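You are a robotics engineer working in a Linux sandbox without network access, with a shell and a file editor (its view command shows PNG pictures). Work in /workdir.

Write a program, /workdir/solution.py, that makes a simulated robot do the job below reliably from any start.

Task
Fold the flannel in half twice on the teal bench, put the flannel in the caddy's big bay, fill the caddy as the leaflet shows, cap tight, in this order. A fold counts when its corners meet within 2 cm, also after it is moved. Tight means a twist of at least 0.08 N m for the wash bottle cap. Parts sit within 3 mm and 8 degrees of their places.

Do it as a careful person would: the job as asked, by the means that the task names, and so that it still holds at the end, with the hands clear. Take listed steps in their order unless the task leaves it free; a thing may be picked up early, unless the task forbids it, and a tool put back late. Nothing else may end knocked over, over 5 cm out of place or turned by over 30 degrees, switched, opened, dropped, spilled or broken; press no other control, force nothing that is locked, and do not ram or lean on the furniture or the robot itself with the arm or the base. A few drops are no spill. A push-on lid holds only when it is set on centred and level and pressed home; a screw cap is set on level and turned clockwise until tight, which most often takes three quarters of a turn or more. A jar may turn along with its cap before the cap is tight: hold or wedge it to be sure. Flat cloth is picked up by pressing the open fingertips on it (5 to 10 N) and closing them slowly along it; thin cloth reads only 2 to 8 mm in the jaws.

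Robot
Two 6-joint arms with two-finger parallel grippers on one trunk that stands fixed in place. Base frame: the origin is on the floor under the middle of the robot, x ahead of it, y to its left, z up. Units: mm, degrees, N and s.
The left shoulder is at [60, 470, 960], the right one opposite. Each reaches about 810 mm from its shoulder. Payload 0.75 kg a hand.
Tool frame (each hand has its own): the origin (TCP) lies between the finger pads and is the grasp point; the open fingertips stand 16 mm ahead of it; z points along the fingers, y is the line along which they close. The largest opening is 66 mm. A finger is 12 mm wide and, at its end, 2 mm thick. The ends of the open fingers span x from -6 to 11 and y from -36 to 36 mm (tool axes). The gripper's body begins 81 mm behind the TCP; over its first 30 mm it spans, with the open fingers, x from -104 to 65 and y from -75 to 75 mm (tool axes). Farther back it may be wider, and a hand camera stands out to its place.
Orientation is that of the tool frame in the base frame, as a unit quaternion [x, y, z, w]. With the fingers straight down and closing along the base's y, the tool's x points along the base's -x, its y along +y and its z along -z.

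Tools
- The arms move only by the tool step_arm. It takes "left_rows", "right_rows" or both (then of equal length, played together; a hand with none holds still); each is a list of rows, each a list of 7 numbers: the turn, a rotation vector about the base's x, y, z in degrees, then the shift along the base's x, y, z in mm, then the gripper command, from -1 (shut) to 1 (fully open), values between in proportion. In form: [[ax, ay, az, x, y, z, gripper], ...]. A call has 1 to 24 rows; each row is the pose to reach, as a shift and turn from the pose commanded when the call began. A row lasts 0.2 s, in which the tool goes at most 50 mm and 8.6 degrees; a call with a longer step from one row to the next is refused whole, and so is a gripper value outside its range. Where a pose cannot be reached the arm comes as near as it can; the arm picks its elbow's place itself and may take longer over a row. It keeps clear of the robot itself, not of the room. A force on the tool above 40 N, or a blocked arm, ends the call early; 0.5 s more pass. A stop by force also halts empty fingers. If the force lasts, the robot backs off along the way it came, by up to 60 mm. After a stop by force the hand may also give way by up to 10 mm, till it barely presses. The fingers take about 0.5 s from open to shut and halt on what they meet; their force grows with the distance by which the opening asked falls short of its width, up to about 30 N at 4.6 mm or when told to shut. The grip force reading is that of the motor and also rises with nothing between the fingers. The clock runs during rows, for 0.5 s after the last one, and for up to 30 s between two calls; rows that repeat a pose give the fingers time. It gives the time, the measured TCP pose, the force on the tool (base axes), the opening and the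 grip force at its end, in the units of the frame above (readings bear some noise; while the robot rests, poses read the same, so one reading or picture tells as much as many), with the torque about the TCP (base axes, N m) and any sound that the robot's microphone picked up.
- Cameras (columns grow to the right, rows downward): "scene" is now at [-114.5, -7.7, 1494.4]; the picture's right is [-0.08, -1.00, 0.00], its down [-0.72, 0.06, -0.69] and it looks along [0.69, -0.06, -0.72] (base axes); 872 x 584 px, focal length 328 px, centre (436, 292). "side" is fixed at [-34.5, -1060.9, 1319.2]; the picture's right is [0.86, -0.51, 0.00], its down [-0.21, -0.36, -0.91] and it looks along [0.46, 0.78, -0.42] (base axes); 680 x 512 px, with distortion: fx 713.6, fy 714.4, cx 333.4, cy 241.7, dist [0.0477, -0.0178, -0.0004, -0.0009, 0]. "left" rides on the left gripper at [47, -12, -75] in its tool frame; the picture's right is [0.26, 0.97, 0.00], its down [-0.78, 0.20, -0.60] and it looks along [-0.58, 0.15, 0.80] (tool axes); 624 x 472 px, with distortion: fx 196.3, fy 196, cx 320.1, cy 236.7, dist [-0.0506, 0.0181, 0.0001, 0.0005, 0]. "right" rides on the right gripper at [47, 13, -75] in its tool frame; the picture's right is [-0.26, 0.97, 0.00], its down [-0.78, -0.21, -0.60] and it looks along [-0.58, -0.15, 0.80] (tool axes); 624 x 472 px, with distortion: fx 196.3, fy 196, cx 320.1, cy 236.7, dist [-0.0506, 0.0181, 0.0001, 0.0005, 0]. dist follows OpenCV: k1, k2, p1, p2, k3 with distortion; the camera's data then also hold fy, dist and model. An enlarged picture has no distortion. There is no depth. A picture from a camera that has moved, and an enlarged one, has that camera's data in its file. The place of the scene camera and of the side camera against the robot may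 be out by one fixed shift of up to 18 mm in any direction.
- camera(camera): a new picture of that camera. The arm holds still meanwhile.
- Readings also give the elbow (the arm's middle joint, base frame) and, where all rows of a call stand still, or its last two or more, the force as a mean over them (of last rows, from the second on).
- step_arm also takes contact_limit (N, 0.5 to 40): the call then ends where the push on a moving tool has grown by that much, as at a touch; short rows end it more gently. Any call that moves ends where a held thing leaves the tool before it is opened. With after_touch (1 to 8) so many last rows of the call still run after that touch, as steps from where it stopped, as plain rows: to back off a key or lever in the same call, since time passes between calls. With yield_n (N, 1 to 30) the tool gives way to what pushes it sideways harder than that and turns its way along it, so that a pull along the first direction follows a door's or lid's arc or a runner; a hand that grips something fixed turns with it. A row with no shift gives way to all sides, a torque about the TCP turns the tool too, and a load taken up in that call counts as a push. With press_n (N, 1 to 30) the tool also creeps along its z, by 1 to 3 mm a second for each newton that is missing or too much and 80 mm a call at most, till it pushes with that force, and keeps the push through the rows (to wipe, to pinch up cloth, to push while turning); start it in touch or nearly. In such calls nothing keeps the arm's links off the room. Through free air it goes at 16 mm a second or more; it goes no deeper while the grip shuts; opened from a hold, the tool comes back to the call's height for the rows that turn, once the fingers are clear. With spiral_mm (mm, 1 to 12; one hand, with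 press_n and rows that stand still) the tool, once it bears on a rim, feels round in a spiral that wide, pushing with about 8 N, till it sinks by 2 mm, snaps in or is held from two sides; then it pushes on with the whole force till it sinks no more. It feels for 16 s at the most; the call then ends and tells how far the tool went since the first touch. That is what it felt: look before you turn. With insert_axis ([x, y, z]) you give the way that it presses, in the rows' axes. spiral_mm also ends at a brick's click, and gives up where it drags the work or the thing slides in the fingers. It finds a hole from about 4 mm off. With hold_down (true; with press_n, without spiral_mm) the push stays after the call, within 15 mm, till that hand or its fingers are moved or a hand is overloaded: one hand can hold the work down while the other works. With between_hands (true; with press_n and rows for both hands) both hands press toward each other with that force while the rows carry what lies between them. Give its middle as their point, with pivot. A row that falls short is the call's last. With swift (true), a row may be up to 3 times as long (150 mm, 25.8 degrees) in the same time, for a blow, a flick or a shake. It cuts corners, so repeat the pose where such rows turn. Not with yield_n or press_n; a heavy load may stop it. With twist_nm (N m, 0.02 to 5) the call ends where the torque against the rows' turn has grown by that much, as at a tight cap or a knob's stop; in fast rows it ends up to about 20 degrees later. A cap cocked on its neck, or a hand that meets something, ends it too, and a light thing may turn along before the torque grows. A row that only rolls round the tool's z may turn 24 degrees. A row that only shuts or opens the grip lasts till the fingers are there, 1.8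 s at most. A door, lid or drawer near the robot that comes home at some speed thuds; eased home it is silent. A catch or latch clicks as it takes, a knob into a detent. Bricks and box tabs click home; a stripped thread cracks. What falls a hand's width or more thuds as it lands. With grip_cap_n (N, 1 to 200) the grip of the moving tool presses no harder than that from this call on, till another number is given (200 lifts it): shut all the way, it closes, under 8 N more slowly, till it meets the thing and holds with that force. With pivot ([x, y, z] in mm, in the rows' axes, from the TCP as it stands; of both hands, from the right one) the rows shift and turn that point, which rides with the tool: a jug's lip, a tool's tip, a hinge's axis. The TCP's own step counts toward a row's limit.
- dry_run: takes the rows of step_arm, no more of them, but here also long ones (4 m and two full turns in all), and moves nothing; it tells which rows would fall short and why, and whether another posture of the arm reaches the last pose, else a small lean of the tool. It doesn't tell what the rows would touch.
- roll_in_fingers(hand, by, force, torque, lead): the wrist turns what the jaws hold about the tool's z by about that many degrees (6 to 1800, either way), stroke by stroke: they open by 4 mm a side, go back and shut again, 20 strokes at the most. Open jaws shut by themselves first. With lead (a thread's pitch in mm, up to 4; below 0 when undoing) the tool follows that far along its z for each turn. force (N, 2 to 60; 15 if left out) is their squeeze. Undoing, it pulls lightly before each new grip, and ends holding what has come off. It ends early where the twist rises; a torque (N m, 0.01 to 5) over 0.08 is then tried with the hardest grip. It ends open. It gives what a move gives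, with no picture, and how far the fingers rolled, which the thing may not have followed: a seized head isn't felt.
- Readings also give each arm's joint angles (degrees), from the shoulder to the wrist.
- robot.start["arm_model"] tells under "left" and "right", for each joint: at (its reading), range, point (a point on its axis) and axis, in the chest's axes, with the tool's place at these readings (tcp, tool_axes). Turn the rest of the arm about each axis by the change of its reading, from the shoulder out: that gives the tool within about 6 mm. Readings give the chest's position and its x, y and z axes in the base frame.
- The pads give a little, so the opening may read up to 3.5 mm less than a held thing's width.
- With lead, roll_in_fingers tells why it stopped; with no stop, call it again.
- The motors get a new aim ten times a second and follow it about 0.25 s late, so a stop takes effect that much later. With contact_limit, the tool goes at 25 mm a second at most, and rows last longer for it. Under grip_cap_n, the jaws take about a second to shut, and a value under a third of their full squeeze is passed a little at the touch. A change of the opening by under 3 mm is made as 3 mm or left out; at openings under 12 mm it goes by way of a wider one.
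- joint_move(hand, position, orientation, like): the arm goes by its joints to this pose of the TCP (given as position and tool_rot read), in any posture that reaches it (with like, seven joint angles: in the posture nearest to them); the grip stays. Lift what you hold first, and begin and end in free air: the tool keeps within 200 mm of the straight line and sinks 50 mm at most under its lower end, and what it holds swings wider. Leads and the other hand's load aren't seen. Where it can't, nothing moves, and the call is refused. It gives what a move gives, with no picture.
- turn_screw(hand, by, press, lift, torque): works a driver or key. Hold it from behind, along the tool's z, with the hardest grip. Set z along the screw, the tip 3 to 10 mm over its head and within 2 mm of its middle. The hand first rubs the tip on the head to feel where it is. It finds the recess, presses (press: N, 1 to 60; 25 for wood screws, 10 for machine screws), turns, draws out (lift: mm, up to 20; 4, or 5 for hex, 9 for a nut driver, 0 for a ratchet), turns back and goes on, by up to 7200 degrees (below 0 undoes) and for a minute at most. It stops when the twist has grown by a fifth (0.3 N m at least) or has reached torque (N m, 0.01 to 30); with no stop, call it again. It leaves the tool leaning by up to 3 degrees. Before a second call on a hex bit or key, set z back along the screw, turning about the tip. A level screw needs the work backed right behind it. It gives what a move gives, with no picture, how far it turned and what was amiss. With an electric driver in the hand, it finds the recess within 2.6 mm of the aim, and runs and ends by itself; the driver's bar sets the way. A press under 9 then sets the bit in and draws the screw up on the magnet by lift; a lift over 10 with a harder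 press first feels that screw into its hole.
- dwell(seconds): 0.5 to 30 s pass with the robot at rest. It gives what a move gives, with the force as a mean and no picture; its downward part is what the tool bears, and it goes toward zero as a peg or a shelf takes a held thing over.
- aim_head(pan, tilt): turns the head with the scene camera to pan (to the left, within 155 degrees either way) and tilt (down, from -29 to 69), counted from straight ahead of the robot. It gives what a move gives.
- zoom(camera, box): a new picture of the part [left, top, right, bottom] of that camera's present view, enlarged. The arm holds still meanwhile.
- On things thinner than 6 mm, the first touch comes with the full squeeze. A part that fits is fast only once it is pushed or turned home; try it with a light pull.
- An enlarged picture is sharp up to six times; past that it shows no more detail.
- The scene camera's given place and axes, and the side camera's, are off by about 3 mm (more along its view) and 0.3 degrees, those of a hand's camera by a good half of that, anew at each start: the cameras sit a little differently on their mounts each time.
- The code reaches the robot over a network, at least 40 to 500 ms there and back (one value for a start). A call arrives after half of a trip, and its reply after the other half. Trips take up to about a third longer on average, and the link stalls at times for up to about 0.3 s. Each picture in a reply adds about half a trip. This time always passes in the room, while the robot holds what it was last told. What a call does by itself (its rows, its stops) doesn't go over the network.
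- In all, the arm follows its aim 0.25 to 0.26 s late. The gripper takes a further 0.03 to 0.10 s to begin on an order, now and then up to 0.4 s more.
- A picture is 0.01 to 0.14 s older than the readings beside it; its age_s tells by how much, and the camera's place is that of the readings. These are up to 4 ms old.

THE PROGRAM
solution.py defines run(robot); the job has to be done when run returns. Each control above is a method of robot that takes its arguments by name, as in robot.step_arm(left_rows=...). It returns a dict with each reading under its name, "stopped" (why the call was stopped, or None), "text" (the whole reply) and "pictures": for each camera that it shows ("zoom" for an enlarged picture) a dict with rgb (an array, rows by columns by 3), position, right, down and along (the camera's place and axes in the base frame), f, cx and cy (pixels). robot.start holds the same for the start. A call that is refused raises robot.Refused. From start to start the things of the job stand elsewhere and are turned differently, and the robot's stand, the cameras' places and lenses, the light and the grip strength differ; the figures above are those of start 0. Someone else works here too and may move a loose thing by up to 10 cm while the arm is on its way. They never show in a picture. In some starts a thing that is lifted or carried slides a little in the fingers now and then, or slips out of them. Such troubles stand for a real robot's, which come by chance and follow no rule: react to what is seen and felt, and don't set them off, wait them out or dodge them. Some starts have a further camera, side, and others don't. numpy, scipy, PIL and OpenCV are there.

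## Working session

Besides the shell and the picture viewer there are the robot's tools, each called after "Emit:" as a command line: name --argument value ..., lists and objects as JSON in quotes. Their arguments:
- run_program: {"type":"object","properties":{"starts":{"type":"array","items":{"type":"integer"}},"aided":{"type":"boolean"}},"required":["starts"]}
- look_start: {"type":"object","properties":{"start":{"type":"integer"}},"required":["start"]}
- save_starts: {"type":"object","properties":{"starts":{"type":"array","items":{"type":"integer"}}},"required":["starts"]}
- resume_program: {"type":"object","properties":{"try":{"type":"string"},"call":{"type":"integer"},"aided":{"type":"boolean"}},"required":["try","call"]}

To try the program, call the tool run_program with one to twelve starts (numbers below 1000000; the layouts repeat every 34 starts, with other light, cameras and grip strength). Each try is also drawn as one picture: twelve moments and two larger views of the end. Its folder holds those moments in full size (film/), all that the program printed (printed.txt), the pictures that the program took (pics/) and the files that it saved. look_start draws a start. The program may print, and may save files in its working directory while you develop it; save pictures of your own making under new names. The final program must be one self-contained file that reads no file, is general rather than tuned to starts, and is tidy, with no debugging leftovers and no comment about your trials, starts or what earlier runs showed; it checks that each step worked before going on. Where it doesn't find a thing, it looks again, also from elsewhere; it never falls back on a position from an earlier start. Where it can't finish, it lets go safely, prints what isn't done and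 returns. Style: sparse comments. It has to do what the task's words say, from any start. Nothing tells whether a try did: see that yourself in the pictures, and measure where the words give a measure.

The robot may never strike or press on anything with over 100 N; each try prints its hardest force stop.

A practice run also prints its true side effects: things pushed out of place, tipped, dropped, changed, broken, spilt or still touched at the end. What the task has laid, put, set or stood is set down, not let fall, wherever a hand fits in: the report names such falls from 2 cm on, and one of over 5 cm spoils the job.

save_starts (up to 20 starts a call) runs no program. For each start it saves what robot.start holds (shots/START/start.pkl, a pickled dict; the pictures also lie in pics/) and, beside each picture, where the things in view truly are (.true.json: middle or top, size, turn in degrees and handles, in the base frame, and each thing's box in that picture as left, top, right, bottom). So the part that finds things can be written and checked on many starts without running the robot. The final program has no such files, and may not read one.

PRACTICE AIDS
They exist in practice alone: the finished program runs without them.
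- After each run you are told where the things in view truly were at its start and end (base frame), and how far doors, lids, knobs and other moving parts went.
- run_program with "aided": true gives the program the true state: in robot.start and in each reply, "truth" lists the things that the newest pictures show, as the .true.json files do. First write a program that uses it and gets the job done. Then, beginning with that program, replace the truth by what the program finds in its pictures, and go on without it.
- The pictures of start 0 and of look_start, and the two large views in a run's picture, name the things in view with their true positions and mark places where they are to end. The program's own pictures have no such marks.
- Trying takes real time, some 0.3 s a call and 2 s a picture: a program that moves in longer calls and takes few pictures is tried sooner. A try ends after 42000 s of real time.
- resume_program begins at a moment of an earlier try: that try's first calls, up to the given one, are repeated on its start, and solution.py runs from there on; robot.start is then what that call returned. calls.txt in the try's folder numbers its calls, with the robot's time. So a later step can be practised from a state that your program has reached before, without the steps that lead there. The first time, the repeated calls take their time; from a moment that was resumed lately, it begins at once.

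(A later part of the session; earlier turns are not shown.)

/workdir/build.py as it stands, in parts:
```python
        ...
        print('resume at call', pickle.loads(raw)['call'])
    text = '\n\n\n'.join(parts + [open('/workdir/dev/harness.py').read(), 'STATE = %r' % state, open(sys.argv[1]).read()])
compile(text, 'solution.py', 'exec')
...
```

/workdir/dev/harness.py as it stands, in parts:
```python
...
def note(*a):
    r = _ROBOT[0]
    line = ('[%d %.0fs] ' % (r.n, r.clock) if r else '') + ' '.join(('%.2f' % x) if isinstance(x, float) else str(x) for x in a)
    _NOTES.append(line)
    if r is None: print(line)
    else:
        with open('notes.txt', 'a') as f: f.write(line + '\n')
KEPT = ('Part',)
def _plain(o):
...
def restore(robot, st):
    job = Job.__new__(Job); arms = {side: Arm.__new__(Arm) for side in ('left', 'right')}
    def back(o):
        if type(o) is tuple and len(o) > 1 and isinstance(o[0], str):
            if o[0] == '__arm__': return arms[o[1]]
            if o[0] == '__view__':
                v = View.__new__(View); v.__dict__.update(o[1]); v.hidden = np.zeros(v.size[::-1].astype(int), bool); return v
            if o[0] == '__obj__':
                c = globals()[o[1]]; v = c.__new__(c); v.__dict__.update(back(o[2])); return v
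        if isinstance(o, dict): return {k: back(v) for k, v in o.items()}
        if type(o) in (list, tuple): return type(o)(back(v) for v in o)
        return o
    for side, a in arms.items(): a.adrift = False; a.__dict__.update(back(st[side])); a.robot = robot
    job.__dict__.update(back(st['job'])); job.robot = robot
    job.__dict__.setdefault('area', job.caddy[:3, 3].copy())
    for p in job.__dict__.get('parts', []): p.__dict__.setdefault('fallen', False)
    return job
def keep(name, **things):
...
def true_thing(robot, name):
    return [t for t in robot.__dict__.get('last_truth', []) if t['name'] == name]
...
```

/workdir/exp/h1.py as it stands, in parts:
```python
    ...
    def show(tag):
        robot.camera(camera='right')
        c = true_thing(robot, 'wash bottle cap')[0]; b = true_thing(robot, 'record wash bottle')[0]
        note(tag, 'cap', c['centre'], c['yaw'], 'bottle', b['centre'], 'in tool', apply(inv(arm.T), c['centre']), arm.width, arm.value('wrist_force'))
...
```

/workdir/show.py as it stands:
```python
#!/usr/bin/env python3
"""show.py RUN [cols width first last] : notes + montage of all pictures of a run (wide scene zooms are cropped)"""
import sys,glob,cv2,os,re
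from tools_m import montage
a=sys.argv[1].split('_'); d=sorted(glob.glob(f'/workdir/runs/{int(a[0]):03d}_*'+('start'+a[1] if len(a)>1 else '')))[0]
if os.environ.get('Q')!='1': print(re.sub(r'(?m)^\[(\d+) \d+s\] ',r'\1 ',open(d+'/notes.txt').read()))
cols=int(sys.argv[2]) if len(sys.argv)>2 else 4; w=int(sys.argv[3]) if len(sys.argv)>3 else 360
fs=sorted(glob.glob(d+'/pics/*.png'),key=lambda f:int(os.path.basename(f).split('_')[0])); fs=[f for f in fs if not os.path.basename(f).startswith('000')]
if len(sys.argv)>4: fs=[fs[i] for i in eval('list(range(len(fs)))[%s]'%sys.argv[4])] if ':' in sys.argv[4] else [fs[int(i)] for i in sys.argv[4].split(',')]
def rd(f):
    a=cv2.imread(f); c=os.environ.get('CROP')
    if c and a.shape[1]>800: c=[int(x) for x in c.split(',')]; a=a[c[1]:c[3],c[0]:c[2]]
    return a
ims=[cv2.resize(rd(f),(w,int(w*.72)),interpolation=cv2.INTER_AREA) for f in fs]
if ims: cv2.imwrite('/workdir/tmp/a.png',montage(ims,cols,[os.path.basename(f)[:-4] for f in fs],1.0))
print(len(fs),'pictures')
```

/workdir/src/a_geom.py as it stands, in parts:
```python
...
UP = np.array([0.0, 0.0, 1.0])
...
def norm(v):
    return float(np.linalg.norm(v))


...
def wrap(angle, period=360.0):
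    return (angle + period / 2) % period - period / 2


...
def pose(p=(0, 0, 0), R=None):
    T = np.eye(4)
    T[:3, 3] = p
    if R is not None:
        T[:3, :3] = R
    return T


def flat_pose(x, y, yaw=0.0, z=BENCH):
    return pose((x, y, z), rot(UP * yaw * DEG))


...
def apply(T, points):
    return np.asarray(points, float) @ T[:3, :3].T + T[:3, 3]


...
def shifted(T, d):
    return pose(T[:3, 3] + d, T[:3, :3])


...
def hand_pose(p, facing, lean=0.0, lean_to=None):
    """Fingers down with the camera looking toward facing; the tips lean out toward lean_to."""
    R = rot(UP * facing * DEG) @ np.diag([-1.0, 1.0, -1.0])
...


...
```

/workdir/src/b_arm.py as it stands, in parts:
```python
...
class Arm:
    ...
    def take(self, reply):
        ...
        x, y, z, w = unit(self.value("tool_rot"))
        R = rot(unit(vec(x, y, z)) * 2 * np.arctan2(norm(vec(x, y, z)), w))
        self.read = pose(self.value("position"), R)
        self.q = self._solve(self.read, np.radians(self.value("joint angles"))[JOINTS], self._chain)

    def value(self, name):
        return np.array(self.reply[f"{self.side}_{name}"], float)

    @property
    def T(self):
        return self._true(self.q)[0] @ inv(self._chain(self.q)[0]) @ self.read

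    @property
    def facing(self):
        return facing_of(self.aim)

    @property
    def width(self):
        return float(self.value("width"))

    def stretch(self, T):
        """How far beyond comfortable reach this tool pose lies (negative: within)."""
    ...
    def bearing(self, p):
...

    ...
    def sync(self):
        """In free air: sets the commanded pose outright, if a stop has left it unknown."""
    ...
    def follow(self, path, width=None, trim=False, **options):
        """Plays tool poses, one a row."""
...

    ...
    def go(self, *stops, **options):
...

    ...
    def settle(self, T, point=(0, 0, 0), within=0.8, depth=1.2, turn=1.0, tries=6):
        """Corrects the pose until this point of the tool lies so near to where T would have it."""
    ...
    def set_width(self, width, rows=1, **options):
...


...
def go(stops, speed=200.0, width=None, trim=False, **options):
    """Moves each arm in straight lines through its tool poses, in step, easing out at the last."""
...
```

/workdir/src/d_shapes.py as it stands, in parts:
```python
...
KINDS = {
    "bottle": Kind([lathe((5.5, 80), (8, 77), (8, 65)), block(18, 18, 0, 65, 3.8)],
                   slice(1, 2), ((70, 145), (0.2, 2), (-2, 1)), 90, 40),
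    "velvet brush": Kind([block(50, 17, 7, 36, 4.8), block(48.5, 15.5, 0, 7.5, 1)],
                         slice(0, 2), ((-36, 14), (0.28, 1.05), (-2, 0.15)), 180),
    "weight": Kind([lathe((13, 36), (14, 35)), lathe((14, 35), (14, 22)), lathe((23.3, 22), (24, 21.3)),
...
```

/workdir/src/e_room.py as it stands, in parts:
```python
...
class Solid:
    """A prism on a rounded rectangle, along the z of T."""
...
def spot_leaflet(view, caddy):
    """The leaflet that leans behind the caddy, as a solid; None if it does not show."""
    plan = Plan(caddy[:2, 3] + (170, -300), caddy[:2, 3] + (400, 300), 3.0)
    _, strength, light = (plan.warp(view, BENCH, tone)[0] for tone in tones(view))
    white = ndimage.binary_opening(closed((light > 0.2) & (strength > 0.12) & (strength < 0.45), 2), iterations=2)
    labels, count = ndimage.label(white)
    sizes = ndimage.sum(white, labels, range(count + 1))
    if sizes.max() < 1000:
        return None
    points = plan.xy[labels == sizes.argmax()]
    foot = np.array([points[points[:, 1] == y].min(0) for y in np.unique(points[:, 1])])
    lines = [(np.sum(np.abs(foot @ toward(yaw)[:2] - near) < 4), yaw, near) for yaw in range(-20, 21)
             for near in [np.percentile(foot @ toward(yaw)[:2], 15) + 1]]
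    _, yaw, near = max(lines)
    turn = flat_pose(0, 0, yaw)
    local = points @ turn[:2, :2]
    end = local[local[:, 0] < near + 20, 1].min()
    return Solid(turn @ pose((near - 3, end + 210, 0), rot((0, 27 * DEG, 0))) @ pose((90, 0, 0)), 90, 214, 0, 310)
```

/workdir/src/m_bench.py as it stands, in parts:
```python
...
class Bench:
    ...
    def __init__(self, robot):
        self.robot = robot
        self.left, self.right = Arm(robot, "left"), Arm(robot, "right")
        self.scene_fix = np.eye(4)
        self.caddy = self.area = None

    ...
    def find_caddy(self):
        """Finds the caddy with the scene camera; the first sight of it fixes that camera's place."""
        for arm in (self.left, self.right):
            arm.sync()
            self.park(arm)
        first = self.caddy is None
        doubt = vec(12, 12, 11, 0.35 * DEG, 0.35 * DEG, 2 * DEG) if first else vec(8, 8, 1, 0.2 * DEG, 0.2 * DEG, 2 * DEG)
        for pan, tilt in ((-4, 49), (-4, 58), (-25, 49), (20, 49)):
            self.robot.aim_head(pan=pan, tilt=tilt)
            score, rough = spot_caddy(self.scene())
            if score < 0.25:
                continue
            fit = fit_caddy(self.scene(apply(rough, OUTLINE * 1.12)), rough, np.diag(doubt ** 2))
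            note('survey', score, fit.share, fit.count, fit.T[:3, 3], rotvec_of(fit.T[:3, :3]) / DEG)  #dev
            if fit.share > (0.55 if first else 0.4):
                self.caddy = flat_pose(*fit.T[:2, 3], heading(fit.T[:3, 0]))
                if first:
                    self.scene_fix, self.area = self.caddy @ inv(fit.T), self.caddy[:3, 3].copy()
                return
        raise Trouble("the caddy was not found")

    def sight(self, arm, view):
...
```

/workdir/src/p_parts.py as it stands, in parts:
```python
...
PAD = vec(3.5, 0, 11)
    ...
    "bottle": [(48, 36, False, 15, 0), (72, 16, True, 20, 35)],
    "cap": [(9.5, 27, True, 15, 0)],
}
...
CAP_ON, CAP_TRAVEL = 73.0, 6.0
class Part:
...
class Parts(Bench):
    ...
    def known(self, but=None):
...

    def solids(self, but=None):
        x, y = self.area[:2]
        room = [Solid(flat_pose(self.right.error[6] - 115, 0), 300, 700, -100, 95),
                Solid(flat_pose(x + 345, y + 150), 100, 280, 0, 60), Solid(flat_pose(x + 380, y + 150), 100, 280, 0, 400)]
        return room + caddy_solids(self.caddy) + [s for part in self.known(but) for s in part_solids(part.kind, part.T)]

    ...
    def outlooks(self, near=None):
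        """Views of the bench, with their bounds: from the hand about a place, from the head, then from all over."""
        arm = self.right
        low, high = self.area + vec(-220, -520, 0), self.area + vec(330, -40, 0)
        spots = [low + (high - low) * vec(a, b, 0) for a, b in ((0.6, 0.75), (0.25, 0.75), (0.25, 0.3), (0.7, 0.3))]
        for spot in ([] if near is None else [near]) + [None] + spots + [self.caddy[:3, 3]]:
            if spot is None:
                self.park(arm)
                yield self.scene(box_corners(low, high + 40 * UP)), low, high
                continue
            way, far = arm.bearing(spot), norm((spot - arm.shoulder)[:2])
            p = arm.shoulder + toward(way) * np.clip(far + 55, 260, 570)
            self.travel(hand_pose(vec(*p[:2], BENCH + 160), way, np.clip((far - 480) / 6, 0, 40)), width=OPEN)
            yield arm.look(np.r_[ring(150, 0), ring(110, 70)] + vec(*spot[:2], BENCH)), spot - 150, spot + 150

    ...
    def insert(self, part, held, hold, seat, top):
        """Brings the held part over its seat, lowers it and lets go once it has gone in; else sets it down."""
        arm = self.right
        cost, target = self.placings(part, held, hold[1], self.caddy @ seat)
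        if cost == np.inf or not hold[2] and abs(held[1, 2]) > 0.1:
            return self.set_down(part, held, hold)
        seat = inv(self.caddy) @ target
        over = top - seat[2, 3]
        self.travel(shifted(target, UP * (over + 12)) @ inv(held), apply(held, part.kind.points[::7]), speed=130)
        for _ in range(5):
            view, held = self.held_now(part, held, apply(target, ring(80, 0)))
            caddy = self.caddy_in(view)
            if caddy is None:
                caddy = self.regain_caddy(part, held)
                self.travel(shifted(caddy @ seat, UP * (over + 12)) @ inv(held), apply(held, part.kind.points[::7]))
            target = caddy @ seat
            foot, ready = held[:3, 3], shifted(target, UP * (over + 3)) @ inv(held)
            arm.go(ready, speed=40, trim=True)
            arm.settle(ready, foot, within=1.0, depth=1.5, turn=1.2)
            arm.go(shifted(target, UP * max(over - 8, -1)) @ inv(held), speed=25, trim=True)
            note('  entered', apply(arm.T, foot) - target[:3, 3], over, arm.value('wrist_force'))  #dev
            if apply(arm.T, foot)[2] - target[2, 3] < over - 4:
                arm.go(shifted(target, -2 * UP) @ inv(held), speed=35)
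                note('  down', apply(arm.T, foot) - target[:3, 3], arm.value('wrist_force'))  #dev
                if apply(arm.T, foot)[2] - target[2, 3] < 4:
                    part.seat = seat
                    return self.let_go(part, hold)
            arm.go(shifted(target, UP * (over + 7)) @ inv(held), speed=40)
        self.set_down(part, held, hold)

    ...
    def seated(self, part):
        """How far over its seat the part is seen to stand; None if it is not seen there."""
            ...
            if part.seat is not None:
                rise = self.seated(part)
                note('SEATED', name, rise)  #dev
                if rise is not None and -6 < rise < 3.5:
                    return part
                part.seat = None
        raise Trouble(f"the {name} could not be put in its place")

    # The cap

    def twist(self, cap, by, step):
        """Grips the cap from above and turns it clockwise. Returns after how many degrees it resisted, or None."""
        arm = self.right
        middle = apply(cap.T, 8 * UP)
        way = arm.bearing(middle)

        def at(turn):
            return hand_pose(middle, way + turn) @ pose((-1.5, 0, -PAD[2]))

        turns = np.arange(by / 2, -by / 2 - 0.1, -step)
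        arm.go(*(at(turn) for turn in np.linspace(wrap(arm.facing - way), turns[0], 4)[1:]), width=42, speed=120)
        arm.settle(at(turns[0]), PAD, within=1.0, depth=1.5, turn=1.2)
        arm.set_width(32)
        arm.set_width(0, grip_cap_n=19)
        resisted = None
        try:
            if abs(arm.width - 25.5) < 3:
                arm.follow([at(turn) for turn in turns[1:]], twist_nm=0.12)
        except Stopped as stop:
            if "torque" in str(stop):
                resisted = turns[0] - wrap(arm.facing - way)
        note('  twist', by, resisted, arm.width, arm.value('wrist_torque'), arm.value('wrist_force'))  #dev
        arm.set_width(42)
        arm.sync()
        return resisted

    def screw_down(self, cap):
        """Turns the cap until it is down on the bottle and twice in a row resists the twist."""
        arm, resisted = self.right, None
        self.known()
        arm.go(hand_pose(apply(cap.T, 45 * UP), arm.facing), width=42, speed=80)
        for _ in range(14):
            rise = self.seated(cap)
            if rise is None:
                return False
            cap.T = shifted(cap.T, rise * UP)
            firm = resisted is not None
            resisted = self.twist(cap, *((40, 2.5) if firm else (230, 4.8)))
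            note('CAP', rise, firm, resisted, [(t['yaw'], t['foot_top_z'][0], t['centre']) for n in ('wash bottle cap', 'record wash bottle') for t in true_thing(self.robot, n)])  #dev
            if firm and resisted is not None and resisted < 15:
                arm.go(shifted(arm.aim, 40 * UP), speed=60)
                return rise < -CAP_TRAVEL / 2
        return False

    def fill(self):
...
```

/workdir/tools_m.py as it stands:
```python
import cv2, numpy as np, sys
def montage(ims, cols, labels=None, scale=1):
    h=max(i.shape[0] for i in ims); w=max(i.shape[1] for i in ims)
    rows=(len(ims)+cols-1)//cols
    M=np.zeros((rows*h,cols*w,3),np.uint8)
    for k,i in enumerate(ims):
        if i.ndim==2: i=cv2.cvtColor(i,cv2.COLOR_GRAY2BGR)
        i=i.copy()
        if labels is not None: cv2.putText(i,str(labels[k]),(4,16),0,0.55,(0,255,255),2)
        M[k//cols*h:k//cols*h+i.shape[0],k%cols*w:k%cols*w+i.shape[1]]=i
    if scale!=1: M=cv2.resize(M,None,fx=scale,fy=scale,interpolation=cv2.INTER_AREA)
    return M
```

View /workdir/tmp/a.png

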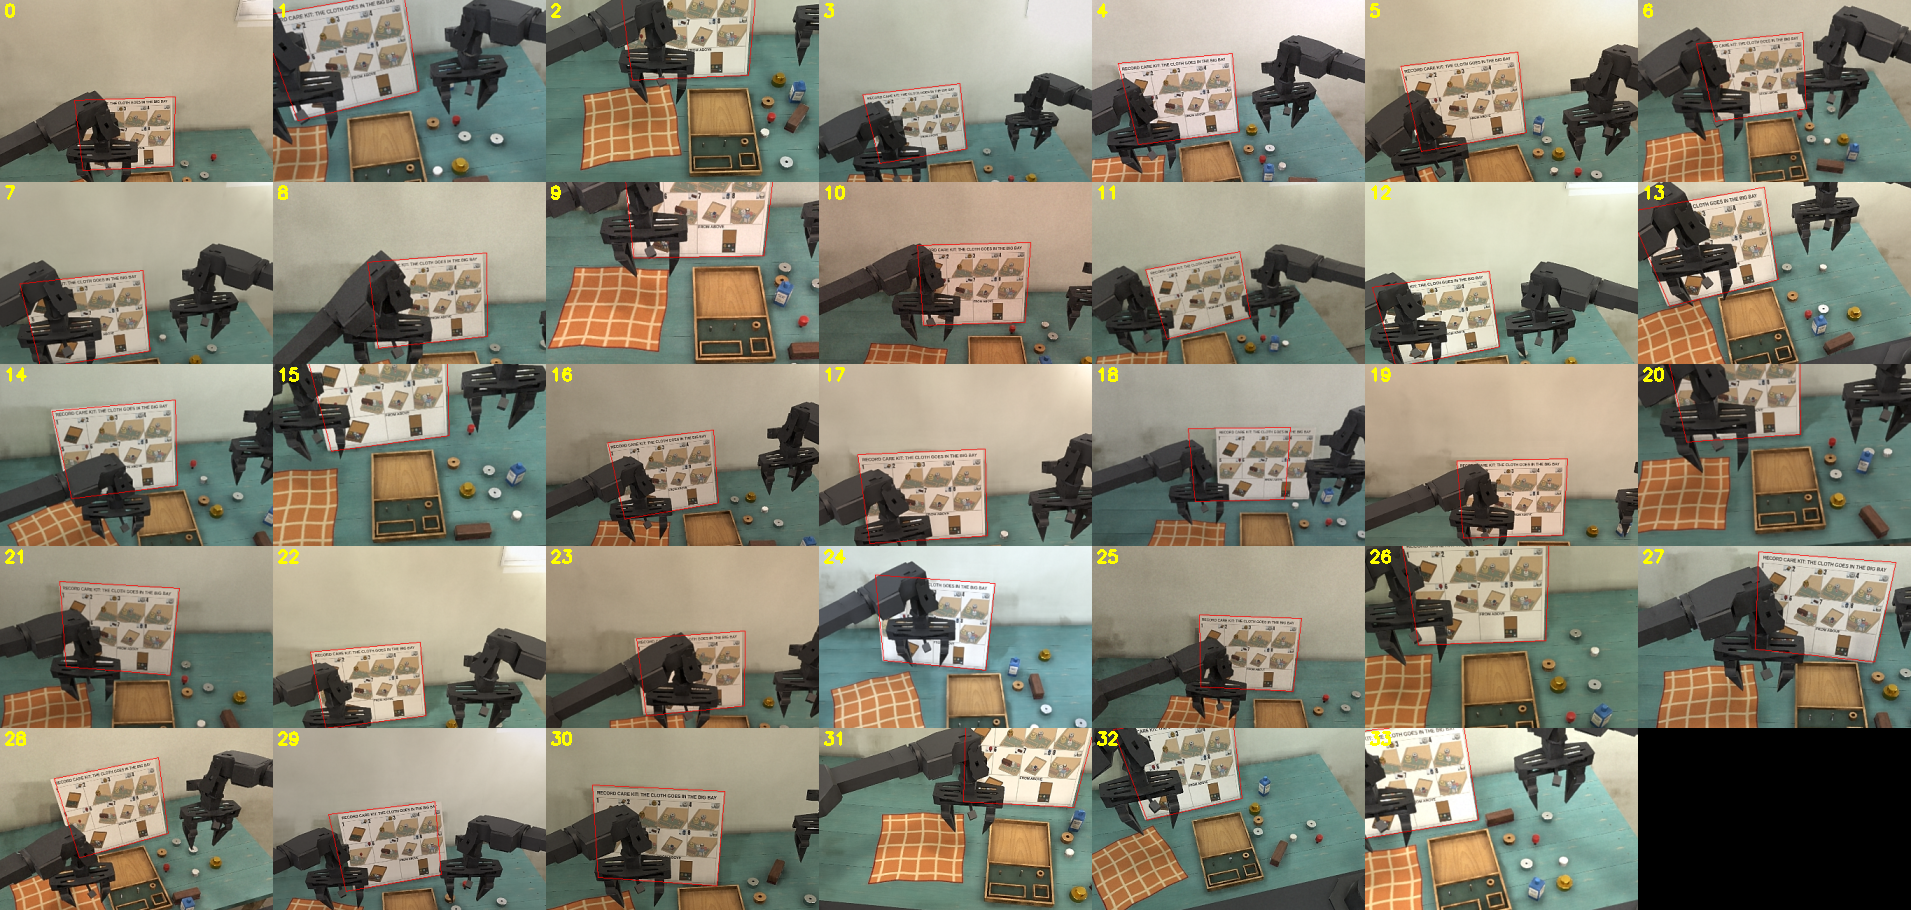

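```bash
cd /workdir && python3 - <<'EOF'
import re
def sub(f,a,b):
    s=open(f).read(); assert s.count(a)==1,(f,a,s.count(a)); open(f,'w').write(s.replace(a,b))
sub('src/e_room.py','(light > 0.2)','(light > 0)')
sub('src/e_room.py','"""The leaflet that leans behind the caddy, as a solid; None if it does not show."""','"""The leaflet that leans behind the caddy, as a solid; if it does not show, all the room that it may take."""')
sub('src/e_room.py','''    if sizes.max() < 1000:
        return None''','''    if sizes.max() < 1000:
        return Solid(caddy @ pose((330, 130, 0)), 100, 260, 0, 300)''')
sub('src/m_bench.py','self.caddy = self.area = None','self.caddy = self.area = self.leaflet = None')
sub('src/m_bench.py','''self.caddy[:3, 3].copy()
''','''self.caddy[:3, 3].copy()
                    self.wide.T = self.scene_fix @ self.wide.told
                    self.leaflet = spot_leaflet(self.wide, self.caddy)
''')
sub('src/p_parts.py','''        x, y = self.area[:2]
        room = [Solid(flat_pose(self.right.error[6] - 115, 0), 300, 700, -100, 95),
                Solid(flat_pose(x + 345, y + 150), 100, 280, 0, 60), Solid(flat_pose(x + 380, y + 150), 100, 280, 0, 400)]
''','''        room = [Solid(flat_pose(self.right.error[6] - 115, 0), 300, 700, -100, 95), self.leaflet]
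''')
sub('src/p_parts.py','"cap": [(9.5, 27, True, 15, 0)]','"cap": [(9.5, 27, True, 12, 0)]')
sub('src/p_parts.py','''            arm.settle(ready, foot, within=1.0, depth=1.5, turn=1.2)
''','''            arm.settle(ready, foot, within=1.0, depth=1.5, turn=1.2)
            if norm((apply(arm.T, foot) - target[:3, 3])[:2]) > 4:
                continue
''')
sub('src/p_parts.py','''                if apply(arm.T, foot)[2] - target[2, 3] < 4:''','''                if np.abs(apply(arm.T, foot) - target[:3, 3]).max() < 4:''')
sub('src/p_parts.py','grip_cap_n=19','grip_cap_n=17')
sub('src/p_parts.py','''        arm.go(hand_pose(apply(cap.T, 45 * UP), arm.facing), width=42, speed=80)
        for _ in range(14):
            rise = self.seated(cap)
            if rise is None:
                return False
            cap.T = shifted(cap.T, rise * UP)
            firm = resisted is not None
            resisted = self.twist(cap, *((40, 2.5) if firm else (230, 4.8)))
            note('CAP', rise, firm, resisted, [(t['yaw'], t['foot_top_z'][0], t['centre']) for n in ('wash bottle cap', 'record wash bottle') for t in true_thing(self.robot, n)])  #dev
            if firm and resisted is not None and resisted < 15:
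                arm.go(shifted(arm.aim, 40 * UP), speed=60)
                return rise < -CAP_TRAVEL / 2
        return False
''','''        arm.go(hand_pose(apply(cap.T, 45 * UP), arm.facing), width=42, speed=80)
        rise, stops = self.seated(cap), 0
        for _ in range(14):
            if rise is None or stops == 2:
                break
            cap.T = shifted(cap.T, rise * UP)
            stops = stops + 1 if self.twist(cap, *((45, 2.5) if stops else (230, 4.8))) else 0
            rise = self.unhooked(cap)
            note('CAP', rise, stops, [(t['yaw'], t['foot_top_z'][0], t['centre']) for n in ('wash bottle cap', 'record wash bottle') for t in true_thing(self.robot, n)])  #dev
        arm.go(shifted(arm.aim, 40 * UP), speed=60)
        return stops == 2 and rise is not None and rise < -CAP_TRAVEL / 2
''')
sub('src/p_parts.py','''        arm, resisted = self.right, None
        self.known()
''','''        arm = self.right
        self.known()
''')
sub('src/p_parts.py','''        """Grips the cap from above and turns it clockwise. Returns after how many degrees it resisted, or None."""
        arm = self.right
        middle = apply(cap.T, 8 * UP)
        way = arm.bearing(middle)

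        def at(turn):
            return hand_pose(middle, way + turn) @ pose((-1.5, 0, -PAD[2]))

        turns = np.arange(by / 2, -by / 2 - 0.1, -step)
        arm.go(*(at(turn) for turn in np.linspace(wrap(arm.facing - way), turns[0], 4)[1:]), width=42, speed=120)
        arm.settle(at(turns[0]), PAD, within=1.0, depth=1.5, turn=1.2)
        arm.set_width(32)
        arm.set_width(0, grip_cap_n=17)
        resisted = None
        try:
            if abs(arm.width - 25.5) < 3:
                arm.follow([at(turn) for turn in turns[1:]], twist_nm=0.12)
        except Stopped as stop:
            if "torque" in str(stop):
                resisted = turns[0] - wrap(arm.facing - way)
        note('  twist', by, resisted, arm.width, arm.value('wrist_torque'), arm.value('wrist_force'))  #dev
        arm.set_width(42)
        arm.sync()
        return resisted
''','''        """Grips the cap from above and turns it clockwise. Returns whether it resisted."""
        arm, resisted = self.right, False
        turns = np.arange(by / 2, -by / 2 - 0.1, -step)
        arm.go(*(self.about(cap, turn) for turn in np.linspace(arm.roll, turns[0], 4)[1:]), width=42, speed=120)
        arm.settle(self.about(cap, turns[0]), PAD, within=1.0, depth=1.5, turn=1.2)
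        arm.set_width(32)
        arm.set_width(0, grip_cap_n=17)
        try:
            if abs(arm.width - 25.5) < 3:
                arm.follow([self.about(cap, turn) for turn in turns[1:]], twist_nm=0.12)
        except Stopped as stop:
            resisted = "torque" in str(stop)
        note('  twist', by, resisted, turns[0] - arm.roll, arm.width, arm.value('wrist_torque'), arm.value('wrist_force'))  #dev
        arm.set_width(42)
        arm.sync()
        return resisted

    def unhooked(self, cap):
        """How high the cap stands. One that is caught on a fingertip comes free as the loose jaws roll round it."""
        arm, low = self.right, cap.T
        for roll in (40, -80, 80, None):
            rise = self.seated(cap)
            if rise is not None or roll is None:
                return rise
            cap.T = low
            arm.set_width(31)
            arm.go(self.about(cap, np.clip(arm.roll, -75, 75) + roll), speed=60)
            arm.set_width(42, 2)
''')
sub('src/p_parts.py','''    # The cap

''','''    # The cap

    def about(self, cap, roll):
        middle = apply(cap.T, 8 * UP)
        return hand_pose(middle, self.right.bearing(middle) + roll) @ pose((-1.5, 0, -PAD[2]))

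''')
sub('src/b_arm.py','''    @property
    def width(self):''','''    @property
    def roll(self):
        return wrap(self.facing - self.bearing(self.aim[:3, 3]))

    @property
    def width(self):''')
sub('src/p_parts.py',"arm.go(self.about(cap, np.clip(arm.roll, -75, 75) + roll), speed=60)","arm.go(self.about(cap, arm.roll + roll * np.sign(0.5 - arm.roll)), speed=60)")
sub('src/p_parts.py',"for roll in (40, -80, 80, None):","for roll in (40, 60, 80, None):")
sub('dev/harness.py',"KEPT = ('Part',)","KEPT = ('Part', 'Solid')")
sub('dev/harness.py',"    for p in job.__dict__.get('parts', []): p.__dict__.setdefault('fallen', False)\n","    job.__dict__.setdefault('leaflet', Solid(job.caddy @ pose((350, 130, 0)), 100, 200, 0, 300))\n    job.__dict__.setdefault('parts', [Part(name) for name in KINDS for _ in range(2 if name == 'adapter' else 1)])\n    for p in job.parts: p.__dict__.setdefault('fallen', False)\n")
EOF
cat exp/common.py exp/c4.py exp/c7.py exp/c8.py exp/c9.py exp/c10.py
```

```text
WIDE = np.array([[200, -230, 740], [680, 500, 740], [200, 500, 740], [680, -230, 740]], float)
def cloth_truth(job, zoom=True):
    v = job.scene(WIDE)
    f = true_thing(job.robot, 'flannel')[0]; c = true_thing(job.robot, 'record care caddy')
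    if c: job.off = np.r_[job.caddy[:2, 3] - c[0]['centre'][:2], 0]
    note('cloth', np.round(np.array(f['own_corners']) + job.off - UP * BENCH).astype(int).tolist(), 'top', f['top_z'] - BENCH, 'open', f['lies_open'])
    job.outline = np.array(f['corners']) + job.off
    return np.array(f['own_corners']) + job.off
PAD = vec(4.1, 0, 14.15)
def tip_pose(arm, p, facing, lean=None, h=0, least=0):
    def make(l): return hand_pose(vec(p[0], p[1], BENCH + h + 4.5 * np.sin(l * DEG)), facing, l) @ pose(-PAD)
    return make(next(l for l in range(least, 80) if arm.stretch(make(l)) < -8) if lean is None else lean)
def low(T): return apply(T, PAD)[2] - 4.5 * abs(T[2, 0]) - BENCH
def press(arms, force=7):
    """arms at a few mm above the bench."""
    f0 = {a: a.value('wrist_force') for a in arms}
    need = {a: force * norm((a.aim[:3, 3] - a.shoulder)[:2]) ** 2 / 336000 for a in arms}
    go({a: [shifted(a.aim, -UP * (low(a.aim) + need[a]))] for a in arms}, speed=30)
    for k in range(3):
        lack = {a: need[a] - (a.T[2, 3] - a.aim[2, 3]) for a in arms}
        note('press', [(a.side, '%.1f %.1f %.1f f %.1f' % (low(a.T), need[a], lack[a], (a.value('wrist_force') - f0[a])[2])) for a in arms])
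        if max(lack[a] / max(need[a], 2) for a in arms) < .3: break
        go({a: [shifted(a.aim, -UP * max(lack[a], 0))] for a in arms}, speed=30)
def shut(arms, rows=6):
    set_widths(arms, 0, rows)
    note('shut', [(a.side, a.width, float(a.value('grasp_force'))) for a in arms])
def tips(arm): return apply(arm.T, PAD) - UP * BENCH
def both(job, pl, pr, yaw=0):
    least = 25 if norm((pl - pr)[:2]) < 220 else 0
    return {job.left: tip_pose(job.left, pl, yaw - 90, h=pl[2], least=least), job.right: tip_pose(job.right, pr, yaw + 90, h=pr[2], least=least)}
def tour(job, stops, **kw):
    P = [both(job, *s) for s in stops]
    r = go({a: [p[a] for p in P] for a in (job.left, job.right)}, **kw)
    note('tour', r, job.left.width, job.right.width, tips(job.left), tips(job.right)); return r
def at(p, h): return vec(p[0], p[1], h)
CLOSE = [200, 110, 440, 291]
def dipped(T, u, dip, W):
    p = apply(T, PAD); R = rot(np.cross(u, UP) * dip * DEG) @ T[:3, :3]
    return pose(p - R @ PAD + UP * W / 2 * np.sin(dip * DEG), R)
def dip_of(arm, u):
    y = arm.T[:3, 1]; return float(np.degrees(np.arcsin(y[2] * np.sign(y @ u))))
exec(open('/workdir/exp/common.py').read())
def experiment(job):
    L, R = job.left, job.right
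    W, out, side, force, rows = 36, 5, 9, 4, 3
    A, D, C, B = cloth_truth(job)
    u = unit((B + C - A - D) * vec(1, 1, 0)); v = np.cross(UP, u); yaw = heading(u)
    c = W / 2 - out; pl, pr = A + u * c - v * side, D + u * c + v * side; span = norm(pl - pr)
    T = both(job, at(pl, 50), at(pr, 50), yaw)
    L.swing(T[L], width=W); R.swing(T[R], width=W)
    tour(job, [(at(pl, 6), at(pr, 6), yaw)], speed=80)
    press([L, R], force); shut([L, R], rows)
    tour(job, [(at(pl, 35), at(pr, 35), yaw)], speed=60)
    cx, cy = job.caddy[:2, 3]; xc = max(cx - 175, 245); yr = cy + 140
    tour(job, [(vec(xc + 30, yr + span, 90), vec(xc + 30, yr, 90), 0), (vec(xc - 20, yr + span, 115), vec(xc - 20, yr, 115), 0)], speed=100)
    A, D, C, B = cloth_truth(job); job.robot.camera(camera='side')
    u = unit(np.cross(B - C, UP) * vec(1, 1, 0)); v = np.cross(UP, u); yaw = heading(u); m = (B + C) / 2
    def stop(back, h): return (at(m - u * back + v * span / 2, h), at(m - u * back - v * span / 2, h), yaw)
    tour(job, [stop(130, 110), stop(80, 70)], speed=80)
    A, D, C, B = cloth_truth(job); job.robot.camera(camera='side')
    u = unit(np.cross(B - C, UP) * vec(1, 1, 0)); v = np.cross(UP, u); yaw = heading(u); m = (B + C) / 2
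    tour(job, [stop(45, 35), stop(28, 10)], speed=60)
    cloth_truth(job); L.look(CLOSE); R.look(CLOSE)
    job.fold = (m, u, v, yaw, span)
    checkpoint(job, 'over')
    for w in (12, 22, 34):
        set_widths([L, R], w); L.look(CLOSE); R.look(CLOSE)
    cloth_truth(job)
    tour(job, [stop(-20, 10)], speed=60, width=50); L.look(CLOSE); R.look(CLOSE)
    tour(job, [stop(-20, 80)], speed=100)
    job.park(R); job.park(L); cloth_truth(job)
    checkpoint(job, 'fold1')
exec(open('/workdir/exp/common.py').read())
def experiment(job):
    L, R = job.left, job.right
    A, D, C, B = cloth_truth(job)
    v = unit((B - C) * vec(1, 1, 0)); u = np.cross(v, UP); th0 = heading(v)
    m0 = (A + B + C + D) / 4 - u * 72; cx, cy = job.caddy[:2, 3]; xn = max(cx - 185, 255); yw = cy + 103
    def P(arm, p, h): return tip_pose(arm, p, arm.bearing(p), h=h)
    def ends(m, th): return {L: m + toward(th) * 128, R: m - toward(th) * 128}
    E = ends(m0, th0)
    for a in (L, R): a.swing(P(a, E[a], 50), width=0)
    go({a: [P(a, E[a], 9)] for a in (L, R)}, speed=80)
    press([L, R], 4)
    h = {a: apply(a.aim, (0, 0, TIP))[2] - BENCH for a in (L, R)}
    def mid(th):
        c, s = np.cos(th * DEG), np.sin(th * DEG)
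        return vec(xn + 152 * abs(c) + 75 * s, yw + 15 + 152 * s + 75 * abs(c), 0)
    ths = np.linspace(th0, 0, 13)[1:]
    W = [ends(mid(t) + (m0 - mid(th0)) * (t / th0) ** 2, t) for t in ths]
    for part in (W[:6], W[6:]):
        go({a: [P(a, w[a], h[a]) for w in part] for a in (L, R)}, speed=70)
        note(tips(L), tips(R), part[-1][L], part[-1][R], L.value('wrist_force'), R.value('wrist_force')); cloth_truth(job)
    go({a: [shifted(a.aim, UP * 60)] for a in (L, R)})
    job.park(R); job.park(L); cloth_truth(job)
    checkpoint(job, 'turned')
exec(open('/workdir/exp/common.py').read())
def experiment(job):
    L, R = job.left, job.right
    W, out, side, force, rows = 40, 6, 13, 7, 3
    A, D, C, B = cloth_truth(job); note(job.outline)
    nr, fr = (C + D) / 2, (A + B) / 2
    nl = min(job.outline, key=lambda p: p[0] - p[1])
    v = unit((nl - nr) * vec(1, 1, 0)); u = np.cross(v, UP); yaw = heading(u)
    c = W / 2 - out; pl, pr = nl + u * c - v * side, nr + u * c + v * side; span = norm((pl - pr)[:2])
    T = both(job, at(pl, 50), at(pr, 50), yaw)
    L.swing(T[L], width=W); R.swing(T[R], width=W)
    T = both(job, at(pl, 9), at(pr, 9), yaw); go({a: [dipped(T[a], u, 4, W)] for a in T}, speed=80); note('dip', dip_of(L, u), dip_of(R, u))
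    press([L, R], force); note('dip', dip_of(L, u), dip_of(R, u)); L.look(CLOSE); R.look(CLOSE)
    set_widths([L, R], 24); L.look(CLOSE); R.look(CLOSE); note('dip', dip_of(L, u), dip_of(R, u)); shut([L, R], 2)
    tour(job, [(at(pl, 35), at(pr, 35), yaw)], speed=60); L.look(CLOSE); R.look(CLOSE)
    cx, cy = job.caddy[:2, 3]; xc = max(cx - 175, 245); yr = cy + 145
    tour(job, [(vec(xc + 20, yr + span, 90), vec(xc + 20, yr, 90), 0), (vec(xc - 20, yr + span, 115), vec(xc - 20, yr, 115), 0)], speed=100)
    def stop(back, h): return (at(m - u * back + v * (side + span), h), at(m - u * back + v * side, h), yaw)
    for stops in (((130, 110), (80, 70)), ((50, 38), (32, 14))):
        A, D, C, B = cloth_truth(job); m = (A + B) / 2
        u, v, yaw = vec(1, 0, 0), vec(0, 1, 0), 0
        tour(job, [stop(*s) for s in stops], speed=70)
    checkpoint(job, 'over')
    for w in (20, 34):
        set_widths([L, R], w)
    L.look(CLOSE); R.look(CLOSE)
    tour(job, [stop(-20, 14)], speed=60, width=50)
    tour(job, [stop(-20, 80)], speed=100)
    job.park(R); job.park(L); cloth_truth(job)
    checkpoint(job, 'fold2')
exec(open('/workdir/exp/common.py').read())
def experiment(job):
    L, R = job.left, job.right
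    A, D, C, B = cloth_truth(job); note(job.outline)
    def P(p, h): return tip_pose(R, p, 90, h=h)
    m = (C + D) / 2; u, v = vec(1, 0, 0), vec(0, 1, 0)
    R.swing(P(m - u * 70 + v * 10, 60), width=0); R.look()
    R.go(P(m - u * 35 + v * 10, 30), P(m - u * 2 + v * 8, 8), speed=50); press([R], 5); R.look(CLOSE); cloth_truth(job)
    R.go(P(m + v * 8, 60)); R.look(CLOSE); A, D, C, B = cloth_truth(job)
    m = (C + D) / 2
    R.go(P(m - u * 25 + v * 12, 30), P(m - u * 25 + v * 12, 9), speed=50); press([R], 5); cloth_truth(job)
    R.go(P(m - u * 25 + v * 12, 60)); R.look(CLOSE); A, D, C, B = cloth_truth(job)
    checkpoint(job, 'patted')
    W, out = 50, 6
    near = sorted(job.outline, key=lambda p: p[0])[:2]; e = (near[0] + near[1]) / 2; note(job.outline)
    p = e + u * (W / 2 - out)
    R.go(P(p, 60), width=W); R.go(dipped(P(p, 12), u, 5, W), speed=80)
    press([R], 7); R.look(CLOSE); shut([R], 3); R.look(CLOSE)
    R.go(P(p + u * 10, 40), speed=60); note(R.width); R.look(); cloth_truth(job)
    R.go(P(p + u * 70, 110), P(p + u * 110, 175), speed=100); cloth_truth(job); job.robot.camera(camera='side')
    b = apply(job.caddy, BAY)
    R.go(P(b + u * 70, 175), P(b + u * 80, 135), speed=100); cloth_truth(job)
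    R.go(P(b + u * 40, 90), P(b - u * 10, 45), P(b - u * 48, 20), speed=70); cloth_truth(job)
    R.set_width(20); R.set_width(40); R.go(P(b - u * 48, 90)); job.park(R); cloth_truth(job); note(b, job.outline)
    checkpoint(job, 'bay')
exec(open('/workdir/exp/common.py').read())
def reach_pose(arm, p, facing, least=25):
    T = tip_pose(arm, p, facing, least, p[2]); c = apply(T, PAD); ax = np.cross(toward(arm.bearing(p)), UP)
    for l in range(0, 60):
        R = rot(ax * l * DEG) @ T[:3, :3]; U = pose(c - R @ PAD, R)
        if arm.stretch(U) < -4: break
    return U
def experiment(job):
    L, R = job.left, job.right
    W, out, side, force, rows = 46, 6, 14, 7, 3
    A, D, C, B = cloth_truth(job); u, v = vec(1, 0, 0), vec(0, 1, 0)
    nr, nl = sorted(sorted(job.outline, key=lambda p: p[0])[:2], key=lambda p: p[1])
    c = W / 2 - out; pl, pr = nl + u * c - v * side, nr + u * c + v * (side + 5); span = norm((pl - pr)[:2])
    T = both(job, at(pl, 50), at(pr, 50)); R.go(T[R], width=W); L.swing(T[L], width=W)
    T = both(job, at(pl, 12), at(pr, 12)); go({a: [dipped(T[a], u, 4, W)] for a in T}, speed=80)
    press([L, R], force); shut([L, R], rows)
    def run(stops, **kw):
        r = go({L: [reach_pose(L, m + v * span / 2, -90) for m in stops], R: [reach_pose(R, m - v * span / 2, 90) for m in stops]}, **kw)
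        note('run', r, L.width, R.width, tips(L), tips(R), tilt_of(L.T))
    m = at((pl + pr) / 2, 0)
    run([m + vec(10, 0, 40)], speed=60); L.look(CLOSE); R.look(CLOSE); cloth_truth(job)
    b = at(apply(job.caddy, BAY), 0); off = vec(-20, 50, 0)
    run([m + vec(70, 0, 110), m + vec(110, 0, 170), b + off + vec(70, 0, 170)], speed=100); cloth_truth(job); job.robot.camera(camera='side')
    run([b + off + vec(75, 0, 135), b + off + vec(40, 0, 90), b + off + vec(-10, 0, 50), b + off + vec(-48, 0, 28)], speed=70); cloth_truth(job)
    set_widths([L, R], 20); set_widths([L, R], 40); run([b + off + vec(-48, 0, 90)]); job.park(L); cloth_truth(job); note(b, job.outline)
    checkpoint(job, 'laid')
    p = job.outline.mean(0) + vec(10, -35, 0); shift = at(b - job.outline.mean(0), 0)
    def P(p, h): return tip_pose(R, p, 90, h=h)
    R.go(P(p, 70), width=60); R.go(P(p, 17), speed=60)
    R.go(P(p, 2), speed=30); note(tips(R), R.value('wrist_force'))
    R.go(P(p + shift, 2), speed=50); R.go(P(p + shift, 90)); job.park(R); cloth_truth(job); note(b, job.outline)
    checkpoint(job, 'bay')
```

```bash
cd /workdir && ls runs | tr '\n' ' '; ./show.py 18 4 480 | cut -c1-220
```

```text
002_start1 004_start9 005_start9 006_start9 007_start9 008_start10 008_start11 008_start9 009_start10 009_start9 010_start10 011_start10 012_start9 013_start9 014_start9 015_start9 016_start15 016_start8 016_start9 017_start9 018_start9 019_start9 020_start9 021_start9 022_start9 023_start9 024_start9 025_start9 026_start9 027_start9 028_start1 028_start14 028_start24 028_start5 028_start7 028_start9 029_start9 030_start9 031_start9 032_start9 033_start9 034_start9 035_start14 035_start5 036_start1 036_start2 036_start24 036_start3 036_start33 036_start4 036_start6 036_start7 037_start3 038_start3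 039_start3 040_start33 040_start6 040_start7 041_start33 32 cloth [[325, 374, 1], [308, 73, 1], [611, 50, 1], [628, 351, 3]] top 4.00 open 1.00
35 tour None 36.00 36.00 [339.76 363.53   6.12] [322.75  79.35   3.65]
36 press [('left', '-0.7 1.1 0.7 f 1.4'), ('right', '-2.0 4.4 2.0 f 2.8')]
37 press [('left', '-0.9 1.1 0.2 f 4.1'), ('right', '-2.2 4.4 0.2 f 3.4')]
38 shut [('left', 3.4, 4.4), ('right', 2.7, 4.1)]
39 tour None 2.90 2.70 [338.08 363.14  34.6 ] [321.56  81.51  35.47]
40 tour None 2.90 2.70 [239.66 295.45 115.83] [238.96  13.21 115.79]
41 cloth [[239, 308, 124], [238, 6, 120], [452, 0, 1], [450, 302, 3]] top 134.00 open 0.76
43 tour None 2.90 2.70 [369.54 290.49  69.77] [368.13   8.69  67.82]
44 cloth [[369, 302, 78], [367, 2, 71], [452, 0, 1], [449, 302, 2]] top 85.00 open 0.52
46 tour None 2.90 2.70 [421.38 291.7    9.73] [421.23   9.97   5.3 ]
47 cloth [[421, 303, 18], [421, 4, 8], [449, -1, 1], [449, 302, 2]] top 23.00 open 0.52
49 CHECKPOINT over
59 cloth [[434, 292, 38], [429, 10, 25], [449, -1, 1], [450, 302, 3]] top 38.00 open 0.52
60 tour None 49.90 49.70 [467.38 294.11   8.93] [473.45   7.88   8.  ]
63 tour None 49.90 49.70 [468.21 292.66  79.64] [470.7    9.35  78.91]
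68 cloth [[465, 298, 6], [445, 5, 17], [449, -1, 1], [450, 302, 2]] top 19.00 open 0.53
68 CHECKPOINT fold1
68 END wall 149.53 cpu 1.03

18 pictures
```

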